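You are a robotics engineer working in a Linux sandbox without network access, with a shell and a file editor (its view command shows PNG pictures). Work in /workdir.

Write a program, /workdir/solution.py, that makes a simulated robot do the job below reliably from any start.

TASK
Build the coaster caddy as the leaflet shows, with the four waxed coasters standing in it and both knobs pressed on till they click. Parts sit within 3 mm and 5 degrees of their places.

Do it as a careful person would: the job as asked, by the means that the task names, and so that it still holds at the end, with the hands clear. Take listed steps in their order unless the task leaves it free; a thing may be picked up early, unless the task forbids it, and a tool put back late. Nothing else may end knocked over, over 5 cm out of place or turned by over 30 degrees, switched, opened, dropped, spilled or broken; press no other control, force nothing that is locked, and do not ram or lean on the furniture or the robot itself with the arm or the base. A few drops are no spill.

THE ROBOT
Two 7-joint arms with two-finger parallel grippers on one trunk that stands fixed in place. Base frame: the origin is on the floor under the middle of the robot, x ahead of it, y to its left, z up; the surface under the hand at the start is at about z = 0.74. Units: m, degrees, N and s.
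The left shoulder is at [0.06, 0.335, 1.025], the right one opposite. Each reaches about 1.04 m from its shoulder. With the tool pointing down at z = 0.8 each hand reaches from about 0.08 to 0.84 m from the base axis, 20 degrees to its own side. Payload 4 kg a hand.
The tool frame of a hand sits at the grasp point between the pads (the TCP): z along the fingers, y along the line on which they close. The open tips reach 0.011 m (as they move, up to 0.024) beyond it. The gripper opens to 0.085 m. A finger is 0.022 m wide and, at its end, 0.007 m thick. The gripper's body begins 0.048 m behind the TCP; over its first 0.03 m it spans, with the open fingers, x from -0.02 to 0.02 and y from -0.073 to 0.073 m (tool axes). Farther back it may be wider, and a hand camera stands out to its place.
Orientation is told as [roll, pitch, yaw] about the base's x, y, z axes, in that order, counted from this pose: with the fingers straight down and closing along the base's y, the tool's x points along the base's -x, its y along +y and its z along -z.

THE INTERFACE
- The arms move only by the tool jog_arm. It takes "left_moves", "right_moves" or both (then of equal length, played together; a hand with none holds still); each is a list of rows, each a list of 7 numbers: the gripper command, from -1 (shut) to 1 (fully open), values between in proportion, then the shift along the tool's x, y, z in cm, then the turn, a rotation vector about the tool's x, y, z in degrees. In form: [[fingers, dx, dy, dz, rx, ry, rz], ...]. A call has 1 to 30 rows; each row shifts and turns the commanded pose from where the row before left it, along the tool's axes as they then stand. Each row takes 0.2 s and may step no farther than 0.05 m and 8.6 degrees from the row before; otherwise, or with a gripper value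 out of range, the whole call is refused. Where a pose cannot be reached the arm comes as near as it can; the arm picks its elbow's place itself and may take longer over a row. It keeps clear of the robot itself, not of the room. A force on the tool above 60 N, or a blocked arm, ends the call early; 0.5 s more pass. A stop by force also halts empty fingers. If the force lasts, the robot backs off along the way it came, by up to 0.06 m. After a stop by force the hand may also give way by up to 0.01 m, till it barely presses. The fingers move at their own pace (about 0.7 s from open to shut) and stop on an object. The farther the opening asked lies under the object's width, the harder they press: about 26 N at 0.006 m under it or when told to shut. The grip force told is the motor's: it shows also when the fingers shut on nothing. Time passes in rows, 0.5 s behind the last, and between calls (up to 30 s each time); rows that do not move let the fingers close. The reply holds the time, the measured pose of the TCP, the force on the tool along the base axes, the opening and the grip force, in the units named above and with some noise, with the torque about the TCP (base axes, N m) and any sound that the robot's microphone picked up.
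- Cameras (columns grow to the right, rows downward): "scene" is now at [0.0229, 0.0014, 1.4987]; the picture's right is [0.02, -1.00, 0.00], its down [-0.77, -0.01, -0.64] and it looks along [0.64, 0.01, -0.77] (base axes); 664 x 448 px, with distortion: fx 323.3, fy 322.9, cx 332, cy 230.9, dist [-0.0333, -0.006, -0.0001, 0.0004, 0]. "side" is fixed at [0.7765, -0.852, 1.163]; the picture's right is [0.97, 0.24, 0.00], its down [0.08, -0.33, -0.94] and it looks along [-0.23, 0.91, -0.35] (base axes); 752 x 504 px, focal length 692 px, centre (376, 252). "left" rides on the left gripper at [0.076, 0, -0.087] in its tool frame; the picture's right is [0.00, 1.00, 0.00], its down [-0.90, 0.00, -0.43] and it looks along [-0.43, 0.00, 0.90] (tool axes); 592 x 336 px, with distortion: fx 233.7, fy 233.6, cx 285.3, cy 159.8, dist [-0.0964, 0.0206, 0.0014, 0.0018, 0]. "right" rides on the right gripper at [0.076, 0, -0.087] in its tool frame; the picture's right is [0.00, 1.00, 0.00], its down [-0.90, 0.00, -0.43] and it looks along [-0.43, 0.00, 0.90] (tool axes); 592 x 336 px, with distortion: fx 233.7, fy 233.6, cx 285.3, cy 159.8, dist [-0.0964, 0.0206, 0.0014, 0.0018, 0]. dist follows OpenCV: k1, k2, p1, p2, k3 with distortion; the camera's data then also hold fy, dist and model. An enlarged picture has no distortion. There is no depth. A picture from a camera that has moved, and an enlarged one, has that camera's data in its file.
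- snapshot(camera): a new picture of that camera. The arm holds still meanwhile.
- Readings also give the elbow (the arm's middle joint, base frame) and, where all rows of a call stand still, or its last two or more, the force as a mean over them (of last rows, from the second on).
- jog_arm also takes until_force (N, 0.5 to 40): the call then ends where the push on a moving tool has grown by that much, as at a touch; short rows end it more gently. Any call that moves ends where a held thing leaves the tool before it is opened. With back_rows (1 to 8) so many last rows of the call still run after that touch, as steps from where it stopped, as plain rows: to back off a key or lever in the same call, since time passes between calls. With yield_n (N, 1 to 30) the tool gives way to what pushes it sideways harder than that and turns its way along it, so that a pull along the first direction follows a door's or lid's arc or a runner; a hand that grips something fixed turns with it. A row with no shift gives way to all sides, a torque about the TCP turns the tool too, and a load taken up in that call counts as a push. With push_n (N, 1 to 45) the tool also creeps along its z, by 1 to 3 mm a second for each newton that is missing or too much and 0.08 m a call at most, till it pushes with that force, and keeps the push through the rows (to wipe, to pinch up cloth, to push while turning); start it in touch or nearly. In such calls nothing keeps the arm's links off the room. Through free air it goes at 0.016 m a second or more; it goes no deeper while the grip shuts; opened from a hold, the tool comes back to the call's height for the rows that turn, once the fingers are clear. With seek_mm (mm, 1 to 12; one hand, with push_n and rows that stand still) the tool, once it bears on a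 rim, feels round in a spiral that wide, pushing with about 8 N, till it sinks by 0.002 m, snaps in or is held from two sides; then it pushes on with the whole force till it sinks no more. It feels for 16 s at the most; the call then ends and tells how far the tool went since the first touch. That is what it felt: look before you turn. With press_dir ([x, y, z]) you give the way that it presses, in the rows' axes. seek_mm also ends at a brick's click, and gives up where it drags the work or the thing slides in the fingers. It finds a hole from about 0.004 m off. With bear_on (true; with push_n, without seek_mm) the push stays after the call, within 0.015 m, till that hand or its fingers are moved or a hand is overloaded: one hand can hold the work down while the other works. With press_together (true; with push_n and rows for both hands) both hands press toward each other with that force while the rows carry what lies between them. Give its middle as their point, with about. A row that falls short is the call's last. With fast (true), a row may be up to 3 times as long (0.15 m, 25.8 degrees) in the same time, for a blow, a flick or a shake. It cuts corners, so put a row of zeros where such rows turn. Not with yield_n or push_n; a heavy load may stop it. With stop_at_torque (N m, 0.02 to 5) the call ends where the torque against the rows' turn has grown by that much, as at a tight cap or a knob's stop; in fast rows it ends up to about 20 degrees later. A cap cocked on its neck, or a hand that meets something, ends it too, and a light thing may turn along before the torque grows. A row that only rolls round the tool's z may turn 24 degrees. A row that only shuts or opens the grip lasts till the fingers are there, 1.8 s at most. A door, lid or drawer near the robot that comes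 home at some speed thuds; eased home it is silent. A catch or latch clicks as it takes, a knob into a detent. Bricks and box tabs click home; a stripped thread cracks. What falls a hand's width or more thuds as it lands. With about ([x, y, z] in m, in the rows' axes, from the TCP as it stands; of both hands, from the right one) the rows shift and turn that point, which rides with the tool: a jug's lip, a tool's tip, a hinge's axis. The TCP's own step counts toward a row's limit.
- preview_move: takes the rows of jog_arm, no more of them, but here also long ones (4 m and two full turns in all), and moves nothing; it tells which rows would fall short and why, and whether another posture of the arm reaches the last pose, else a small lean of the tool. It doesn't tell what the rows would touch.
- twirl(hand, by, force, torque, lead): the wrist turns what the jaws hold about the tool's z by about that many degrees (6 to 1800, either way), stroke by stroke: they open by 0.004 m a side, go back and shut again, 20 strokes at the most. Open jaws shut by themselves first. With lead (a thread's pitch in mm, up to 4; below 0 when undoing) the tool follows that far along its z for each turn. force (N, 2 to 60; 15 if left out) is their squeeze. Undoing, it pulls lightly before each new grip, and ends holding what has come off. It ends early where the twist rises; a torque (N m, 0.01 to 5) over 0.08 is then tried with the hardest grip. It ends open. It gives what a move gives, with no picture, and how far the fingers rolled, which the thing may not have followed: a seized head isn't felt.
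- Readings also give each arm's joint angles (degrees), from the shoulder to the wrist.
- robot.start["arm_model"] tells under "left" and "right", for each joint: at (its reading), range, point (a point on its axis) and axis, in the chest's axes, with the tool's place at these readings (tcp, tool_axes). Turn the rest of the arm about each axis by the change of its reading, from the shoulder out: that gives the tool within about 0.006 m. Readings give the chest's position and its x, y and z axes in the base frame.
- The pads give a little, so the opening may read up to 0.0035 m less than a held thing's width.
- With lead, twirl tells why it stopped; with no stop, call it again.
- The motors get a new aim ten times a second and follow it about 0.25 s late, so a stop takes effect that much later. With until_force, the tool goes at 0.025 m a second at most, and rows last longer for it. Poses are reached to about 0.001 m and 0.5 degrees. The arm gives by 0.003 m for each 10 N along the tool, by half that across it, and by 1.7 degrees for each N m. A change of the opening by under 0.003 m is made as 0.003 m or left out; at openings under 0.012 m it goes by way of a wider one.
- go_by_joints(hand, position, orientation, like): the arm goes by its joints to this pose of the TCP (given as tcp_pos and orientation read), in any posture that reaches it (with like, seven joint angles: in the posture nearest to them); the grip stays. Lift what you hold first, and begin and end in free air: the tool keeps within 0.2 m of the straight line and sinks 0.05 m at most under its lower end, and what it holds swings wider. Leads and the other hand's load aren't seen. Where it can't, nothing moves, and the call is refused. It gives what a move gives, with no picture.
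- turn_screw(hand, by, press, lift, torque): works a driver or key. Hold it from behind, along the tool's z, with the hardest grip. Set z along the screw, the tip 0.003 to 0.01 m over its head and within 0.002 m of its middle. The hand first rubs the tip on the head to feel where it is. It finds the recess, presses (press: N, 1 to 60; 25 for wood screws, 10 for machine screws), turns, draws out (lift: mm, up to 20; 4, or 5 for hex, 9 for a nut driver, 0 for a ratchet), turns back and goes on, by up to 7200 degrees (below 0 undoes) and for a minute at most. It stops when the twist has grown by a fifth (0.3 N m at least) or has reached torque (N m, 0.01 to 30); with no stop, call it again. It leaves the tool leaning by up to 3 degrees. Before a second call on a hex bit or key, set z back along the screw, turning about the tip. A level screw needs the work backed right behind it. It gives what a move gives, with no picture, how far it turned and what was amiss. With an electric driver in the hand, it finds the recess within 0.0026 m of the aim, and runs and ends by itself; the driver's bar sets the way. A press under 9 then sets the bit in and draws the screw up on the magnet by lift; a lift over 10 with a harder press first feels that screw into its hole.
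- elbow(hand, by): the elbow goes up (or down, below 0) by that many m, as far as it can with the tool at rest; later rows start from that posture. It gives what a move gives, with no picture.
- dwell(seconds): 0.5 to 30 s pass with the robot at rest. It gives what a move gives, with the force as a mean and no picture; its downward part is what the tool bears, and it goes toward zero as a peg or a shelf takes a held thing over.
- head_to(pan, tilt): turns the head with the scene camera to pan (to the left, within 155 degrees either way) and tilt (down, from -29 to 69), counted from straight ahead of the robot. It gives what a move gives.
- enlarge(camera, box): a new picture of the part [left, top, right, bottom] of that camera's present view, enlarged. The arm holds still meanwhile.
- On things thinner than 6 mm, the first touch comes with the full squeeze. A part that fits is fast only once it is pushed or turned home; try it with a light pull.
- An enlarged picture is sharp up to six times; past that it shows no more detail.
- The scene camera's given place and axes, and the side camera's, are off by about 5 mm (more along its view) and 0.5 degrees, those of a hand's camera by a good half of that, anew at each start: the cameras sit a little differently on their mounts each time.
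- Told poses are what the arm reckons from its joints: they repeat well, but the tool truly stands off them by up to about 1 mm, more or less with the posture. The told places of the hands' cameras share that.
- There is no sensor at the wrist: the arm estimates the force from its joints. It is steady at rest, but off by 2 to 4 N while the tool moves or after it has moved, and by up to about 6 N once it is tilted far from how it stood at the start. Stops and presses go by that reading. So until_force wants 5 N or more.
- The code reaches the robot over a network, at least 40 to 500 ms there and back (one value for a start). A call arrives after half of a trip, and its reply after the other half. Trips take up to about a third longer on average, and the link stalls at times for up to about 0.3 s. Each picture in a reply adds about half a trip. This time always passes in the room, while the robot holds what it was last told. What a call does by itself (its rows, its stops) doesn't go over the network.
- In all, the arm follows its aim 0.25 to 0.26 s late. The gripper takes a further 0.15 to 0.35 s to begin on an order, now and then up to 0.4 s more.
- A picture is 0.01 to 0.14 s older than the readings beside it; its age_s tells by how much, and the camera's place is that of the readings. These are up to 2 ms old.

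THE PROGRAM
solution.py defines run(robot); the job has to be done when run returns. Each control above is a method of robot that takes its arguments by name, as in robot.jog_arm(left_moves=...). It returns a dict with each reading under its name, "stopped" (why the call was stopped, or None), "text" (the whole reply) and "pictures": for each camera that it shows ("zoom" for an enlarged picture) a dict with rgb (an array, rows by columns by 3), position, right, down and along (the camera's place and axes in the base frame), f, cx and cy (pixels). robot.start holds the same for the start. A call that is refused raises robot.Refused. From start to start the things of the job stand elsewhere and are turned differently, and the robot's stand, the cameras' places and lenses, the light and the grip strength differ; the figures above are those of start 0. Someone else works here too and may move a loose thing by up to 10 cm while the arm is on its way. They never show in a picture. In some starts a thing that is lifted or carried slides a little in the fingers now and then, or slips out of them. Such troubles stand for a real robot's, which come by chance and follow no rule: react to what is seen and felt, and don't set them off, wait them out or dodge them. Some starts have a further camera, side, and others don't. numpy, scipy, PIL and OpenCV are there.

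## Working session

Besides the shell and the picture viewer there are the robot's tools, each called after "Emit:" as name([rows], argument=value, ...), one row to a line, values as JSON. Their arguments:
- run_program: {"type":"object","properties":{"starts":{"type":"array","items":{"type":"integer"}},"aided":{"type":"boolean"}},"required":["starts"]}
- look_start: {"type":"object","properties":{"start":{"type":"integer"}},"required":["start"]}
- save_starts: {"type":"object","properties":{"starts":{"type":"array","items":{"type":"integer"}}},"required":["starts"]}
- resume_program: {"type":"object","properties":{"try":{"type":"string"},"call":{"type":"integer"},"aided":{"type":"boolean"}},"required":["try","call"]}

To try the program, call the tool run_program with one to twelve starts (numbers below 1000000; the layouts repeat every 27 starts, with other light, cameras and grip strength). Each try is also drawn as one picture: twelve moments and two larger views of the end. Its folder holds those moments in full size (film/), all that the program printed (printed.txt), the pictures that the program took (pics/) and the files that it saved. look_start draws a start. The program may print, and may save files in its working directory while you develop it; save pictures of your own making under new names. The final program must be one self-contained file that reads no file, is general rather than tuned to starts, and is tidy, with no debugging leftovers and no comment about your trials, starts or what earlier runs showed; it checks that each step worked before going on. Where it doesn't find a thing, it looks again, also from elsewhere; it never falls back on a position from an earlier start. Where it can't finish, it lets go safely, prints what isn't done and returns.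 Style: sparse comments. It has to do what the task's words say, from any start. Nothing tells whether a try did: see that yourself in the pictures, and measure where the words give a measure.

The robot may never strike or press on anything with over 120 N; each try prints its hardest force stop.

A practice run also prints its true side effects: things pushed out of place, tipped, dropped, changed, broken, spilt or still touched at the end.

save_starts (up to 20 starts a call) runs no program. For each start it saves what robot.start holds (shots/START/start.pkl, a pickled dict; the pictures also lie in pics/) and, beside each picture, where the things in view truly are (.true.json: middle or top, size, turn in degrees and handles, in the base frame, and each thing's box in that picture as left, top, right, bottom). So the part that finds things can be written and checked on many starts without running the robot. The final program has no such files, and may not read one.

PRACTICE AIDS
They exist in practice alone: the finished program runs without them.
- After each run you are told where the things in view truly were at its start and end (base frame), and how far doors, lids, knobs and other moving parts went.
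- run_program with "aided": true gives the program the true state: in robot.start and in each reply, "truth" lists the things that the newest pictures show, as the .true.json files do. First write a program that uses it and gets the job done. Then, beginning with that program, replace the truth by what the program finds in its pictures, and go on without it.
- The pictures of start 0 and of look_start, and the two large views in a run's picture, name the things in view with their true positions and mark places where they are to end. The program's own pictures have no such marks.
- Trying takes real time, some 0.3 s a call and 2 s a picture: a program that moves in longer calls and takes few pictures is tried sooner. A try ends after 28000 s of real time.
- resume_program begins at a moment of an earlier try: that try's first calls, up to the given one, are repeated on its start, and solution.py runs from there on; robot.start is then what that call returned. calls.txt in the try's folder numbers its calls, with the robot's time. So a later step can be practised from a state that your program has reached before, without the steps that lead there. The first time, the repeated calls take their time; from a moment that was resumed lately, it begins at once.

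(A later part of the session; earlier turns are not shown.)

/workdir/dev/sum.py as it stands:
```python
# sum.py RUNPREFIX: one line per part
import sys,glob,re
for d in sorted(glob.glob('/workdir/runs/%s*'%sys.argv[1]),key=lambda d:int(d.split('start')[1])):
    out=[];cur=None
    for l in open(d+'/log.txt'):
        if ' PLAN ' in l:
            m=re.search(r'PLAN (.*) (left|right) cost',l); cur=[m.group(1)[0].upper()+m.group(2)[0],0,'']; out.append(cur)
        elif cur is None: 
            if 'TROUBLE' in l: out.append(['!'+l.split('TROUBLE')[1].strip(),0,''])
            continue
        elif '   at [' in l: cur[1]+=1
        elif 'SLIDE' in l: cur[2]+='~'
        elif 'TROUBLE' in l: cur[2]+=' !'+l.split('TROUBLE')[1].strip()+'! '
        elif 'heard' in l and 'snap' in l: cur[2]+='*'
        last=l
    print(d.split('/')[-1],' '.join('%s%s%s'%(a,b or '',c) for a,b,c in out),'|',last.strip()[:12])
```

Emit:
run_program(starts=[55,57,58,59,60,61,62,63,64,65,66,67], aided=true)

```text
start 55: the program ran to its end; ended at 476 s after 212 calls; force stops 0; side effects: none; picture: runs/022_start55/film.png
truly, at the start (base frame, m): caddy base middle [0.477, -0.079, 0.75], turned 97.0 degrees; waxed coaster middle [0.485, 0.249, 0.792], turned 0.0 degrees; waxed coaster middle [0.485, 0.203, 0.792], turned 0.0 degrees; waxed coaster middle [0.485, 0.157, 0.792], turned 0.0 degrees; waxed coaster middle [0.485, 0.111, 0.792], turned 0.0 degrees; caddy end piece middle [0.485, -0.223, 0.83], turned -90.0 degrees; caddy rail middle [0.315, 0.171, 0.751], turned -84.0 degrees; caddy end piece middle [0.485, -0.287, 0.83], turned -90.0 degrees; caddy rail middle [0.38, 0.125, 0.751], turned 97.0 degrees; caddy handle bar middle [0.321, -0.085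, 0.746], turned 62.0 degrees; caddy knob middle [0.499, -0.403, 0.751], turned 93.0 degrees; caddy knob middle [0.383, -0.26, 0.751], turned 174.0 degrees; coaster caddy leaflet middle [0.687, -0.013, 0.873], turned -93.0 degrees; red hose plug middle [0.445, -0.428, 0.747], turned -90.0 degrees
truly, at the end (base frame, m): caddy base middle [0.479, -0.078, 0.75], turned 97.0 degrees; waxed coaster middle [0.484, -0.116, 0.793], turned 7.0 degrees; waxed coaster middle [0.48, -0.091, 0.793], turned 7.0 degrees; waxed coaster middle [0.478, -0.065, 0.793], turned 7.0 degrees; waxed coaster middle [0.474, -0.039, 0.793], turned 7.0 degrees; caddy end piece middle [0.472, -0.012, 0.831], turned -83.0 degrees; caddy rail middle [0.425, -0.084, 0.787], turned -83.0 degrees; caddy end piece middle [0.487, -0.143, 0.831], turned -83.0 degrees; caddy rail middle [0.534, -0.071, 0.787], turned 97.0 degrees; caddy handle bar middle [0.48, -0.077, 0.898], turned 97.0 degrees; caddy knob middle [0.499, -0.403, 0.751], turned 93.0 degrees; caddy knob middle [0.383, -0.26, 0.751], turned 174.0 degrees; coaster caddy leaflet middle [0.687, -0.013, 0.873], turned -93.0 degrees; red hose plug middle [0.445, -0.428, 0.747], turned -90.0 degrees
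Not done: the knob can't be reached

start 57: the program ran to its end; ended at 445 s after 197 calls; force stops 0; side effects: none; picture: runs/022_start57/film.png
truly, at the start (base frame, m): caddy base middle [0.526, -0.04, 0.75], turned -169.0 degrees; waxed coaster middle [0.535, 0.299, 0.792], turned 0.0 degrees; waxed coaster middle [0.535, 0.253, 0.792], turned 0.0 degrees; waxed coaster middle [0.535, 0.207, 0.792], turned 0.0 degrees; waxed coaster middle [0.535, 0.161, 0.792], turned 0.0 degrees; caddy end piece middle [0.535, -0.173, 0.83], turned -90.0 degrees; caddy rail middle [0.38, 0.212, 0.751], turned -82.0 degrees; caddy end piece middle [0.535, -0.237, 0.83], turned -90.0 degrees; caddy rail middle [0.436, 0.165, 0.751], turned -76.0 degrees; caddy handle bar middle [0.388, -0.1, 0.746], turned 91.0 degrees; caddy knob middle [0.43, -0.276, 0.751], turned 85.0 degrees; caddy knob middle [0.359, 0.073, 0.751], turned 94.0 degrees; red hose plug middle [0.495, -0.378, 0.747], turned -90.0 degrees; coaster caddy leaflet middle [0.744, -0.008, 0.873], turned -90.0 degrees; red hose plug middle [0.495, -0.432, 0.747], turned -90.0 degrees; red trainer hose middle [0.403, -0.443, 0.744]
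truly, at the end (base frame, m): caddy base middle [0.528, -0.044, 0.75], turned -169.0 degrees; waxed coaster middle [0.527, 0.234, 0.766], turned 18.0 degrees; waxed coaster middle [0.54, -0.04, 0.8], turned -79.0 degrees; waxed coaster middle [0.515, -0.046, 0.793], turned -79.0 degrees; waxed coaster middle [0.489, -0.05, 0.8], turned -79.0 degrees; caddy end piece middle [0.593, -0.032, 0.831], turned -169.0 degrees; caddy rail middle [0.517, 0.009, 0.787], turned -169.0 degrees; caddy end piece middle [0.463, -0.058, 0.831], turned 11.0 degrees; caddy rail middle [0.538, -0.099, 0.787], turned -169.0 degrees; caddy handle bar middle [0.388, -0.1, 0.746], turned 91.0 degrees; caddy knob middle [0.43, -0.276, 0.751], turned 85.0 degrees; caddy knob middle [0.359, 0.073, 0.751], turned 94.0 degrees; coaster caddy leaflet middle [0.744, -0.008, 0.873], turned -90.0 degrees
Not done: the coaster slipped out

start 58: the program ran to its end; ended at 683 s after 321 calls; force stops 0; side effects: none; picture: runs/022_start58/film.png
truly, at the start (base frame, m): caddy base middle [0.529, -0.089, 0.75], turned 90.0 degrees; waxed coaster middle [0.535, 0.249, 0.792], turned 0.0 degrees; waxed coaster middle [0.535, 0.203, 0.792], turned 0.0 degrees; waxed coaster middle [0.535, 0.157, 0.792], turned 0.0 degrees; waxed coaster middle [0.535, 0.111, 0.792], turned 0.0 degrees; caddy end piece middle [0.535, -0.223, 0.83], turned -90.0 degrees; caddy rail middle [0.354, 0.12, 0.751], turned -108.0 degrees; caddy end piece middle [0.535, -0.287, 0.83], turned -90.0 degrees; caddy rail middle [0.417, 0.179, 0.751], turned -90.0 degrees; caddy handle bar middle [0.388, -0.089, 0.746], turned -105.0 degrees; caddy knob middle [0.499, 0.054, 0.751], turned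 51.0 degrees; caddy knob middle [0.379, -0.201, 0.751], turned 13.0 degrees; coaster caddy leaflet middle [0.725, -0.031, 0.873], turned -89.0 degrees; red hose plug middle [0.495, -0.428, 0.747], turned -90.0 degrees; red hose plug middle [0.495, -0.482, 0.747], turned -90.0 degrees; red trainer hose middle [0.403, -0.493, 0.744]
truly, at the end (base frame, m): caddy base middle [0.576, -0.084, 0.75], turned 93.0 degrees; waxed coaster middle [0.578, -0.123, 0.793], turned 3.0 degrees; waxed coaster middle [0.573, -0.095, 0.815], turned 3.0 degrees; waxed coaster middle [0.573, -0.071, 0.815], turned 3.0 degrees; waxed coaster middle [0.574, -0.045, 0.793], turned 4.0 degrees; caddy end piece middle [0.573, -0.018, 0.831], turned -87.0 degrees; caddy rail middle [0.521, -0.087, 0.787], turned -87.0 degrees; caddy end piece middle [0.58, -0.15, 0.831], turned -87.0 degrees; caddy rail middle [0.632, -0.08, 0.787], turned -87.0 degrees; caddy handle bar middle [0.577, -0.084, 0.898], turned -87.0 degrees; caddy knob middle [0.573, -0.018, 0.915], turned 50.0 degrees; caddy knob middle [0.58, -0.15, 0.915], turned 16.0 degrees

start 59: the program ran to its end; ended at 541 s after 251 calls; force stops 0; side effects: none; picture: runs/022_start59/film.png
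truly, at the start (base frame, m): caddy base middle [0.428, -0.176, 0.75], turned -90.0 degrees; waxed coaster middle [0.435, 0.149, 0.792], turned 0.0 degrees; waxed coaster middle [0.435, 0.103, 0.792], turned 0.0 degrees; waxed coaster middle [0.435, 0.057, 0.792], turned 0.0 degrees; waxed coaster middle [0.435, 0.011, 0.792], turned 0.0 degrees; caddy end piece middle [0.435, -0.323, 0.83], turned -90.0 degrees; caddy rail middle [0.236, 0.073, 0.751], turned -90.0 degrees; caddy end piece middle [0.435, -0.387, 0.83], turned -90.0 degrees; caddy rail middle [0.304, 0.105, 0.751], turned 84.0 degrees; caddy handle bar middle [0.296, -0.132, 0.746], turned -83.0 degrees; caddy knob middle [0.328, -0.273, 0.751], turned 63.0 degrees; caddy knob middle [0.467, -0.452, 0.751], turned 112.0 degrees; coaster caddy leaflet middle [0.631, -0.092, 0.873], turned -94.0 degrees; red hose plug middle [0.395, -0.528, 0.747], turned -90.0 degrees; red hose plug middle [0.395, -0.582, 0.747], turned -90.0 degrees; red trainer hose middle [0.303, -0.593, 0.744]
truly, at the end (base frame, m): caddy base middle [0.429, -0.176, 0.75], turned -89.0 degrees; waxed coaster middle [0.429, -0.215, 0.793], turned 1.0 degrees; waxed coaster middle [0.43, -0.189, 0.793], turned 1.0 degrees; waxed coaster middle [0.428, -0.163, 0.793], turned 1.0 degrees; waxed coaster middle [0.428, -0.137, 0.793], turned 1.0 degrees; caddy end piece middle [0.428, -0.11, 0.831], turned -89.0 degrees; caddy rail middle [0.484, -0.175, 0.787], turned -89.0 degrees; caddy end piece middle [0.429, -0.242, 0.831], turned -89.0 degrees; caddy rail middle [0.374, -0.177, 0.787], turned 91.0 degrees; caddy handle bar middle [0.428, -0.176, 0.898], turned -90.0 degrees; caddy knob middle [0.428, -0.11, 0.915],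 turned 65.0 degrees; caddy knob middle [0.429, -0.242, 0.915], turned 109.0 degrees; green trainer hose middle [0.303, -0.705, 0.744]; red trainer hose middle [0.303, -0.593, 0.744]; green hose plug middle [0.395, -0.694, 0.747], turned -90.0 degrees; green hose plug middle [0.395, -0.64, 0.747], turned -90.0 degrees

start 60: the program ran to its end; ended at 556 s after 256 calls; force stops 0; side effects: none; picture: runs/022_start60/film.png
truly, at the start (base frame, m): caddy base middle [0.509, 0.028, 0.75], turned 177.0 degrees; waxed coaster middle [0.535, 0.299, 0.792], turned 0.0 degrees; waxed coaster middle [0.535, 0.253, 0.792], turned 0.0 degrees; waxed coaster middle [0.535, 0.207, 0.792], turned 0.0 degrees; waxed coaster middle [0.535, 0.161, 0.792], turned 0.0 degrees; caddy end piece middle [0.535, -0.173, 0.83], turned -90.0 degrees; caddy rail middle [0.385, 0.213, 0.751], turned 103.0 degrees; caddy end piece middle [0.535, -0.237, 0.83], turned -90.0 degrees; caddy rail middle [0.367, 0.021, 0.751], turned -73.0 degrees; caddy handle bar middle [0.398, -0.257, 0.746], turned -65.0 degrees; caddy knob middle [0.476, -0.106, 0.751], turned 128.0 degrees; caddy knob middle [0.594, -0.323, 0.751], turned 1.0 degrees; coaster caddy leaflet middle [0.731, 0.076, 0.873], turned -92.0 degrees; red hose plug middle [0.495, -0.378, 0.747], turned -90.0 degrees; red hose plug middle [0.495, -0.432, 0.747], turned -90.0 degrees; red trainer hose middle [0.403, -0.443, 0.744]
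truly, at the end (base frame, m): caddy base middle [0.507, 0.031, 0.75], turned 177.0 degrees; waxed coaster middle [0.546, 0.028, 0.793], turned 86.0 degrees; waxed coaster middle [0.521, 0.031, 0.793], turned 87.0 degrees; waxed coaster middle [0.494, 0.031, 0.793], turned 86.0 degrees; waxed coaster middle [0.468, 0.031, 0.8], turned 87.0 degrees; caddy end piece middle [0.441, 0.035, 0.831], turned 177.0 degrees; caddy rail middle [0.51, 0.086, 0.787], turned 177.0 degrees; caddy end piece middle [0.573, 0.027, 0.831], turned -3.0 degrees; caddy rail middle [0.504, -0.024, 0.787], turned -3.0 degrees; caddy handle bar middle [0.507, 0.031, 0.898], turned -3.0 degrees; caddy knob middle [0.44, 0.035, 0.915], turned 160.0 degrees; caddy knob middle [0.574, 0.027, 0.915], turned 27.0 degrees

start 61: the program ran to its end; ended at 591 s after 261 calls; force stops 0; side effects: none; picture: runs/022_start61/film.png
truly, at the start (base frame, m): caddy base middle [0.46, -0.092, 0.75], turned 81.0 degrees; waxed coaster middle [0.485, 0.199, 0.792], turned 0.0 degrees; waxed coaster middle [0.485, 0.153, 0.792], turned 0.0 degrees; waxed coaster middle [0.485, 0.107, 0.792], turned 0.0 degrees; waxed coaster middle [0.485, 0.061, 0.792], turned 0.0 degrees; caddy end piece middle [0.485, -0.273, 0.83], turned -90.0 degrees; caddy rail middle [0.298, 0.094, 0.751], turned -102.0 degrees; caddy end piece middle [0.485, -0.337, 0.83], turned -90.0 degrees; caddy rail middle [0.366, 0.11, 0.751], turned -106.0 degrees; caddy handle bar middle [0.311, -0.162, 0.746], turned -103.0 degrees; caddy knob middle [0.405, -0.218, 0.751], turned -170.0 degrees; caddy knob middle [0.372, -0.291, 0.751], turned 72.0 degrees; coaster caddy leaflet middle [0.679, -0.083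, 0.873], turned -86.0 degrees; red hose plug middle [0.445, -0.478, 0.747], turned -90.0 degrees; red hose plug middle [0.445, -0.532, 0.747], turned -90.0 degrees; red trainer hose middle [0.353, -0.543, 0.744]
truly, at the end (base frame, m): caddy base middle [0.469, -0.092, 0.75], turned 82.0 degrees; waxed coaster middle [0.463, -0.131, 0.793], turned -8.0 degrees; waxed coaster middle [0.468, -0.105, 0.793], turned -8.0 degrees; waxed coaster middle [0.469, -0.079, 0.8], turned -8.0 degrees; waxed coaster middle [0.475, -0.054, 0.793], turned -8.0 degrees; caddy end piece middle [0.478, -0.026, 0.831], turned -98.0 degrees; caddy rail middle [0.415, -0.084, 0.787], turned -98.0 degrees; caddy end piece middle [0.46, -0.158, 0.831], turned -98.0 degrees; caddy rail middle [0.524, -0.1, 0.787], turned -98.0 degrees; caddy handle bar middle [0.469, -0.092, 0.898], turned -98.0 degrees; caddy knob middle [0.46, -0.158, 0.915], turned -174.0 degrees; caddy knob middle [0.478, -0.026, 0.915], turned 97.0 degrees; green trainer hose middle [0.353, -0.655, 0.744]

start 62: the program ran to its end; ended at 416 s after 183 calls; force stops 0; side effects: none; picture: runs/022_start62/film.png
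truly, at the start (base frame, m): caddy base middle [0.403, -0.169, 0.75], turned -65.0 degrees; waxed coaster middle [0.435, 0.149, 0.792], turned 0.0 degrees; waxed coaster middle [0.435, 0.103, 0.792], turned 0.0 degrees; waxed coaster middle [0.435, 0.057, 0.792], turned 0.0 degrees; waxed coaster middle [0.435, 0.011, 0.792], turned 0.0 degrees; caddy end piece middle [0.435, -0.323, 0.83], turned -90.0 degrees; caddy rail middle [0.256, 0.03, 0.751], turned -84.0 degrees; caddy end piece middle [0.435, -0.387, 0.83], turned -90.0 degrees; caddy rail middle [0.311, 0.041, 0.751], turned 77.0 degrees; caddy handle bar middle [0.249, -0.444, 0.746], turned 93.0 degrees; caddy knob middle [0.46, -0.483, 0.751], turned 130.0 degrees; caddy knob middle [0.324, -0.371, 0.751], turned -129.0 degrees; red hose plug middle [0.395, -0.528, 0.747], turned -90.0 degrees; coaster caddy leaflet middle [0.64, -0.114, 0.873], turned -93.0 degrees; red hose plug middle [0.395, -0.582, 0.747], turned -90.0 degrees; red trainer hose middle [0.303, -0.593, 0.744]
truly, at the end (base frame, m): caddy base middle [0.402, -0.169, 0.75], turned -65.0 degrees; waxed coaster middle [0.45, 0.076, 0.806], turned 25.0 degrees; waxed coaster middle [0.407, -0.18, 0.793], turned 25.0 degrees; waxed coaster middle [0.396, -0.158, 0.793], turned 25.0 degrees; waxed coaster middle [0.385, -0.134, 0.793], turned 25.0 degrees; caddy end piece middle [0.374, -0.109, 0.831], turned -65.0 degrees; caddy rail middle [0.352, -0.192, 0.787], turned -65.0 degrees; caddy end piece middle [0.43, -0.228, 0.831], turned -65.0 degrees; caddy rail middle [0.452, -0.145, 0.787], turned 115.0 degrees; caddy handle bar middle [0.249, -0.444, 0.746], turned 93.0 degrees; caddy knob middle [0.46, -0.483, 0.751],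 turned 130.0 degrees; caddy knob middle [0.324, -0.371, 0.751], turned -129.0 degrees; coaster caddy leaflet middle [0.64, -0.114, 0.873], turned -93.0 degrees; green trainer hose middle [0.303, -0.705, 0.744]; red trainer hose middle [0.303, -0.593, 0.744]; green hose plug middle [0.395, -0.694, 0.747], turned -90.0 degrees
Not done: the coaster slipped out

start 63: the program ran to its end; ended at 304 s after 147 calls; force stops 0; side effects: none; picture: runs/022_start63/film.png
truly, at the start (base frame, m): caddy base middle [0.529, -0.095, 0.75], turned 18.0 degrees; waxed coaster middle [0.535, 0.199, 0.792], turned 0.0 degrees; waxed coaster middle [0.535, 0.153, 0.792], turned 0.0 degrees; waxed coaster middle [0.535, 0.107, 0.792], turned 0.0 degrees; waxed coaster middle [0.535, 0.061, 0.792], turned 0.0 degrees; caddy end piece middle [0.535, -0.273, 0.83], turned -90.0 degrees; caddy rail middle [0.349, 0.134, 0.751], turned -93.0 degrees; caddy end piece middle [0.535, -0.337, 0.83], turned -90.0 degrees; caddy rail middle [0.421, 0.125, 0.751], turned -71.0 degrees; caddy handle bar middle [0.379, -0.125, 0.746], turned -90.0 degrees; caddy knob middle [0.675, -0.365, 0.751], turned 61.0 degrees; caddy knob middle [0.468, -0.395, 0.751], turned 156.0 degrees; coaster caddy leaflet middle [0.746, -0.106, 0.873], turned -90.0 degrees; red hose plug middle [0.495, -0.478, 0.747], turned -90.0 degrees; red hose plug middle [0.495, -0.532, 0.747], turned -90.0 degrees; red trainer hose middle [0.403, -0.543, 0.744]
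truly, at the end (base frame, m): caddy base middle [0.529, -0.095, 0.75], turned 18.0 degrees; waxed coaster middle [0.535, 0.199, 0.792], turned 0.0 degrees; waxed coaster middle [0.522, 0.1, 0.806], turned -21.0 degrees; waxed coaster middle [0.517, -0.099, 0.793], turned -73.0 degrees; waxed coaster middle [0.492, -0.107, 0.793], turned -72.0 degrees; caddy end piece middle [0.592, -0.075, 0.831], turned -162.0 degrees; caddy rail middle [0.513, -0.043, 0.787], turned -162.0 degrees; caddy end piece middle [0.466, -0.115, 0.831], turned 18.0 degrees; caddy rail middle [0.546, -0.148, 0.787], turned -162.0 degrees; caddy handle bar middle [0.379, -0.125, 0.746], turned -90.0 degrees; caddy knob middle [0.675, -0.365, 0.751], turned 61.0 degrees; caddy knob middle [0.468, -0.395, 0.751], turned 156.0 degrees; coaster caddy leaflet middle [0.746, -0.106, 0.873], turned -90.0 degrees
Not done: the coaster slipped out

start 64: the program ran to its end; ended at 279 s after 128 calls; force stops 0; side effects: none; picture: runs/022_start64/film.png
truly, at the start (base frame, m): caddy base middle [0.545, -0.016, 0.75], turned -76.0 degrees; waxed coaster middle [0.535, 0.299, 0.792], turned 0.0 degrees; waxed coaster middle [0.535, 0.253, 0.792], turned 0.0 degrees; waxed coaster middle [0.535, 0.207, 0.792], turned 0.0 degrees; waxed coaster middle [0.535, 0.161, 0.792], turned 0.0 degrees; caddy end piece middle [0.535, -0.173, 0.83], turned -90.0 degrees; caddy rail middle [0.386, 0.225, 0.751], turned -89.0 degrees; caddy end piece middle [0.535, -0.237, 0.83], turned -90.0 degrees; caddy rail middle [0.337, 0.2, 0.751], turned -84.0 degrees; caddy handle bar middle [0.399, 0.009, 0.746], turned -97.0 degrees; caddy knob middle [0.438, -0.273, 0.751], turned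 -180.0 degrees; caddy knob middle [0.398, -0.166, 0.751], turned 180.0 degrees; coaster caddy leaflet middle [0.75, 0.017, 0.873], turned -91.0 degrees; red hose plug middle [0.495, -0.378, 0.747], turned -90.0 degrees; red hose plug middle [0.495, -0.432, 0.747], turned -90.0 degrees; red trainer hose middle [0.403, -0.443, 0.744]
truly, at the end (base frame, m): caddy base middle [0.546, -0.015, 0.75], turned -77.0 degrees; waxed coaster middle [0.535, 0.299, 0.792], turned 0.0 degrees; waxed coaster middle [0.535, 0.253, 0.792], turned 0.0 degrees; waxed coaster middle [0.533, 0.192, 0.806], turned 0.0 degrees; waxed coaster middle [0.536, 0.023, 0.793], turned 14.0 degrees; caddy end piece middle [0.53, 0.049, 0.831], turned -77.0 degrees; caddy rail middle [0.599, -0.002, 0.787], turned -77.0 degrees; caddy end piece middle [0.561, -0.079, 0.831], turned -77.0 degrees; caddy rail middle [0.492, -0.028, 0.787], turned -76.0 degrees; caddy handle bar middle [0.399, 0.009, 0.746], turned -97.0 degrees; caddy knob middle [0.438, -0.273, 0.751], turned -180.0 degrees; caddy knob middle [0.398, -0.166, 0.751], turned 180.0 degrees; coaster caddy leaflet middle [0.75, 0.017, 0.873], turned -91.0 degrees
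Not done: the coaster slipped out

start 65: the program ran to its end; ended at 635 s after 290 calls; force stops 0; side effects: none; picture: runs/022_start65/film.png
truly, at the start (base frame, m): caddy base middle [0.532, 0.032, 0.75], turned -90.0 degrees; waxed coaster middle [0.535, 0.299, 0.792], turned 0.0 degrees; waxed coaster middle [0.535, 0.253, 0.792], turned 0.0 degrees; waxed coaster middle [0.535, 0.207, 0.792], turned 0.0 degrees; waxed coaster middle [0.535, 0.161, 0.792], turned 0.0 degrees; caddy end piece middle [0.535, -0.173, 0.83], turned -90.0 degrees; caddy rail middle [0.372, 0.139, 0.751], turned -92.0 degrees; caddy end piece middle [0.535, -0.237, 0.83], turned -90.0 degrees; caddy rail middle [0.422, 0.196, 0.751], turned -85.0 degrees; caddy handle bar middle [0.393, -0.072, 0.746], turned -61.0 degrees; caddy knob middle [0.51, -0.307, 0.751], turned 37.0 degrees; caddy knob middle [0.515, -0.107, 0.751], turned -90.0 degrees; coaster caddy leaflet middle [0.72, -0.014, 0.873], turned -89.0 degrees
truly, at the end (base frame, m): caddy base middle [0.534, 0.031, 0.75], turned -90.0 degrees; waxed coaster middle [0.534, -0.007, 0.793], turned 0.0 degrees; waxed coaster middle [0.535, 0.018, 0.793], turned -1.0 degrees; waxed coaster middle [0.535, 0.044, 0.793], turned 0.0 degrees; waxed coaster middle [0.535, 0.07, 0.793], turned 0.0 degrees; caddy end piece middle [0.534, 0.097, 0.831], turned -90.0 degrees; caddy rail middle [0.479, 0.032, 0.787], turned -90.0 degrees; caddy end piece middle [0.534, -0.035, 0.831], turned -90.0 degrees; caddy rail middle [0.589, 0.031, 0.787], turned -90.0 degrees; caddy handle bar middle [0.534, 0.031, 0.898], turned -90.0 degrees; caddy knob middle [0.534, 0.098, 0.915], turned 102.0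 degrees; caddy knob middle [0.534, -0.035, 0.915], turned -91.0 degrees

start 66: the program ran to its end; ended at 488 s after 214 calls; force stops 0; side effects: none; picture: runs/022_start66/film.png
truly, at the start (base frame, m): caddy base middle [0.426, -0.101, 0.75], turned -88.0 degrees; waxed coaster middle [0.435, 0.199, 0.792], turned 0.0 degrees; waxed coaster middle [0.435, 0.153, 0.792], turned 0.0 degrees; waxed coaster middle [0.435, 0.107, 0.792], turned 0.0 degrees; waxed coaster middle [0.435, 0.061, 0.792], turned 0.0 degrees; caddy end piece middle [0.435, -0.273, 0.83], turned -90.0 degrees; caddy rail middle [0.27, 0.106, 0.751], turned -85.0 degrees; caddy end piece middle [0.435, -0.337, 0.83], turned -90.0 degrees; caddy rail middle [0.32, 0.068, 0.751], turned 85.0 degrees; caddy handle bar middle [0.27, -0.127, 0.746], turned -106.0 degrees; caddy knob middle [0.417, -0.402, 0.751], turned 158.0 degrees; caddy knob middle [0.276, -0.25, 0.751], turned 123.0 degrees; coaster caddy leaflet middle [0.637, -0.11, 0.873], turned -92.0 degrees
truly, at the end (base frame, m): caddy base middle [0.427, -0.101, 0.75], turned -88.0 degrees; waxed coaster middle [0.429, -0.14, 0.793], turned 2.0 degrees; waxed coaster middle [0.427, -0.114, 0.793], turned 2.0 degrees; waxed coaster middle [0.427, -0.088, 0.793], turned 2.0 degrees; waxed coaster middle [0.426, -0.062, 0.793], turned 2.0 degrees; caddy end piece middle [0.425, -0.035, 0.831], turned -88.0 degrees; caddy rail middle [0.372, -0.103, 0.787], turned -88.0 degrees; caddy end piece middle [0.429, -0.167, 0.831], turned -88.0 degrees; caddy rail middle [0.482, -0.099, 0.787], turned 92.0 degrees; caddy handle bar middle [0.427, -0.102, 0.898], turned -88.0 degrees; caddy knob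 middle [0.34, -0.391, 0.751], turned 157.0 degrees; caddy knob middle [0.276, -0.25, 0.751], turned 123.0 degrees; red hose plug middle [0.395, -0.478, 0.747], turned -90.0 degrees; red hose plug middle [0.395, -0.532, 0.747], turned -90.0 degrees; red trainer hose middle [0.303, -0.543, 0.744]; green hose plug middle [0.395, -0.59, 0.747], turned -90.0 degrees
Not done: the fingers didn't close on the knob

start 67: the program ran to its end; ended at 642 s after 276 calls; force stops 0; side effects: none; picture: runs/022_start67/film.png
truly, at the start (base frame, m): caddy base middle [0.449, -0.134, 0.75], turned -100.0 degrees; waxed coaster middle [0.435, 0.199, 0.792], turned 0.0 degrees; waxed coaster middle [0.435, 0.153, 0.792], turned 0.0 degrees; waxed coaster middle [0.435, 0.107, 0.792], turned 0.0 degrees; waxed coaster middle [0.435, 0.061, 0.792], turned 0.0 degrees; caddy end piece middle [0.435, -0.273, 0.83], turned -90.0 degrees; caddy rail middle [0.271, 0.123, 0.751], turned -65.0 degrees; caddy end piece middle [0.435, -0.337, 0.83], turned -90.0 degrees; caddy rail middle [0.34, 0.06, 0.751], turned -89.0 degrees; caddy handle bar middle [0.29, -0.096, 0.746], turned -90.0 degrees; caddy knob middle [0.304, -0.23, 0.751], turned 146.0 degrees; caddy knob middle [0.234, -0.079, 0.751], turned -170.0 degrees; coaster caddy leaflet middle [0.646, -0.056, 0.873], turned -89.0 degrees; red hose plug middle [0.395, -0.478, 0.747], turned -90.0 degrees; red hose plug middle [0.395, -0.532, 0.747], turned -90.0 degrees
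truly, at the end (base frame, m): caddy base middle [0.454, -0.133, 0.75], turned -100.0 degrees; waxed coaster middle [0.447, -0.171, 0.793], turned -9.0 degrees; waxed coaster middle [0.45, -0.146, 0.8], turned -10.0 degrees; waxed coaster middle [0.456, -0.12, 0.793], turned -10.0 degrees; waxed coaster middle [0.461, -0.095, 0.793], turned -9.0 degrees; caddy end piece middle [0.465, -0.068, 0.831], turned -99.0 degrees; caddy rail middle [0.4, -0.124, 0.787], turned -100.0 degrees; caddy end piece middle [0.443, -0.198, 0.831], turned -100.0 degrees; caddy rail middle [0.509, -0.142, 0.787], turned -100.0 degrees; caddy handle bar middle [0.454, -0.133, 0.898], turned -100.0 degrees; caddy knob middle [0.443, -0.198, 0.915], turned 133.0 degrees; caddy knob middle [0.465, -0.068, 0.915], turned -176.0 degrees; green trainer hose middle [0.303, -0.655, 0.744]; red trainer hose middle [0.303, -0.543, 0.744]; green hose plug middle [0.395, -0.644, 0.747], turned -90.0 degrees
```

```bash
cd /workdir && wc dev/p*.py dev/dbg.py && cat mk.sh && python3 dev/sum.py 022
```

```text
  320  1600 11839 dev/p1_geom.py
  306  2013 15392 dev/p2_vision.py
  224  1431 11551 dev/p3_arm.py
  196  1199  9472 dev/p4_kit.py
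  355  1756 15744 dev/p5_job.py
   45   226  2993 dev/plan_test.py
  114   793  6429 dev/dbg.py
 1560  9018 73420 total
#!/bin/sh
# ./mk.sh [final]
cd /workdir
if [ "$1" = final ]; then cat dev/p[0-9]_*.py > solution.py; else cat dev/p[0-9]_*.py dev/dbg.py > solution.py; fi
python3 -m py_compile solution.py && wc -l solution.py
022_start55 Er2 Er2 Rr7 Rr12 Cr4 Cr5 Cr3~ Cr5 Hr2 !the knob can't be reached!  | 391 end
022_start57 Er2 Er2 Rr10 Rr14~ Cr19 Cr3 Cr5 Cl !the coaster slipped out!  | 379 end
022_start58 Er3 Er2 Rr5 Rr20 Cr7~ Cr17 Cr30 Cl3 Hr2 Kr8* Kr3* | 578 end
022_start59 Er2 Er2 Rr6 Rr5 Cr3 Cr3 Cl3 Cl3 Hl2 Kl2* Kr2* | 444 end
022_start60 Er2 Er2~ Rr5 Rr5 Cl8 Cl3 Cl5 Cl3 Hr2 Kr2* Kr3* | 464 end
022_start61 Er2 Er2 Rr8 Rr6 Cr5 Cr7 Cr4~ Cr4 Hr2 Kr5~* Kr6~* | 496 end
022_start62 Er2 Er2 Rr11 Rr6 Cr3 Cr5 Cl3 Cl !the coaster slipped out!  | 336 end
022_start63 Er2 Er2 Rr6 Rr5 Cr3 Cr6 Cr !the coaster slipped out!  | 268 end
022_start64 Er2 Er2 Rr6 Rr6~ Cr4 Cr !the coaster slipped out!  | 235 end
022_start65 Er2 Er2~ Rr6 Rr7 Cr4 Cr5 Cr13 Cl7 Hl2~ Kl3~* Kr19~* | 518 end
022_start66 Er2 Er2 Rr9 Rr6 Cr3 Cr3 Cr5 Cr3 Hr2 Kr !the fingers didn't close on the knob!  | 395 end
022_start67 Er2 Er2 Rr5 Rr24 Cr4 Cr3 Cr8 Cr7 Hr2 Kr2* Kr8~* | 530 end
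```

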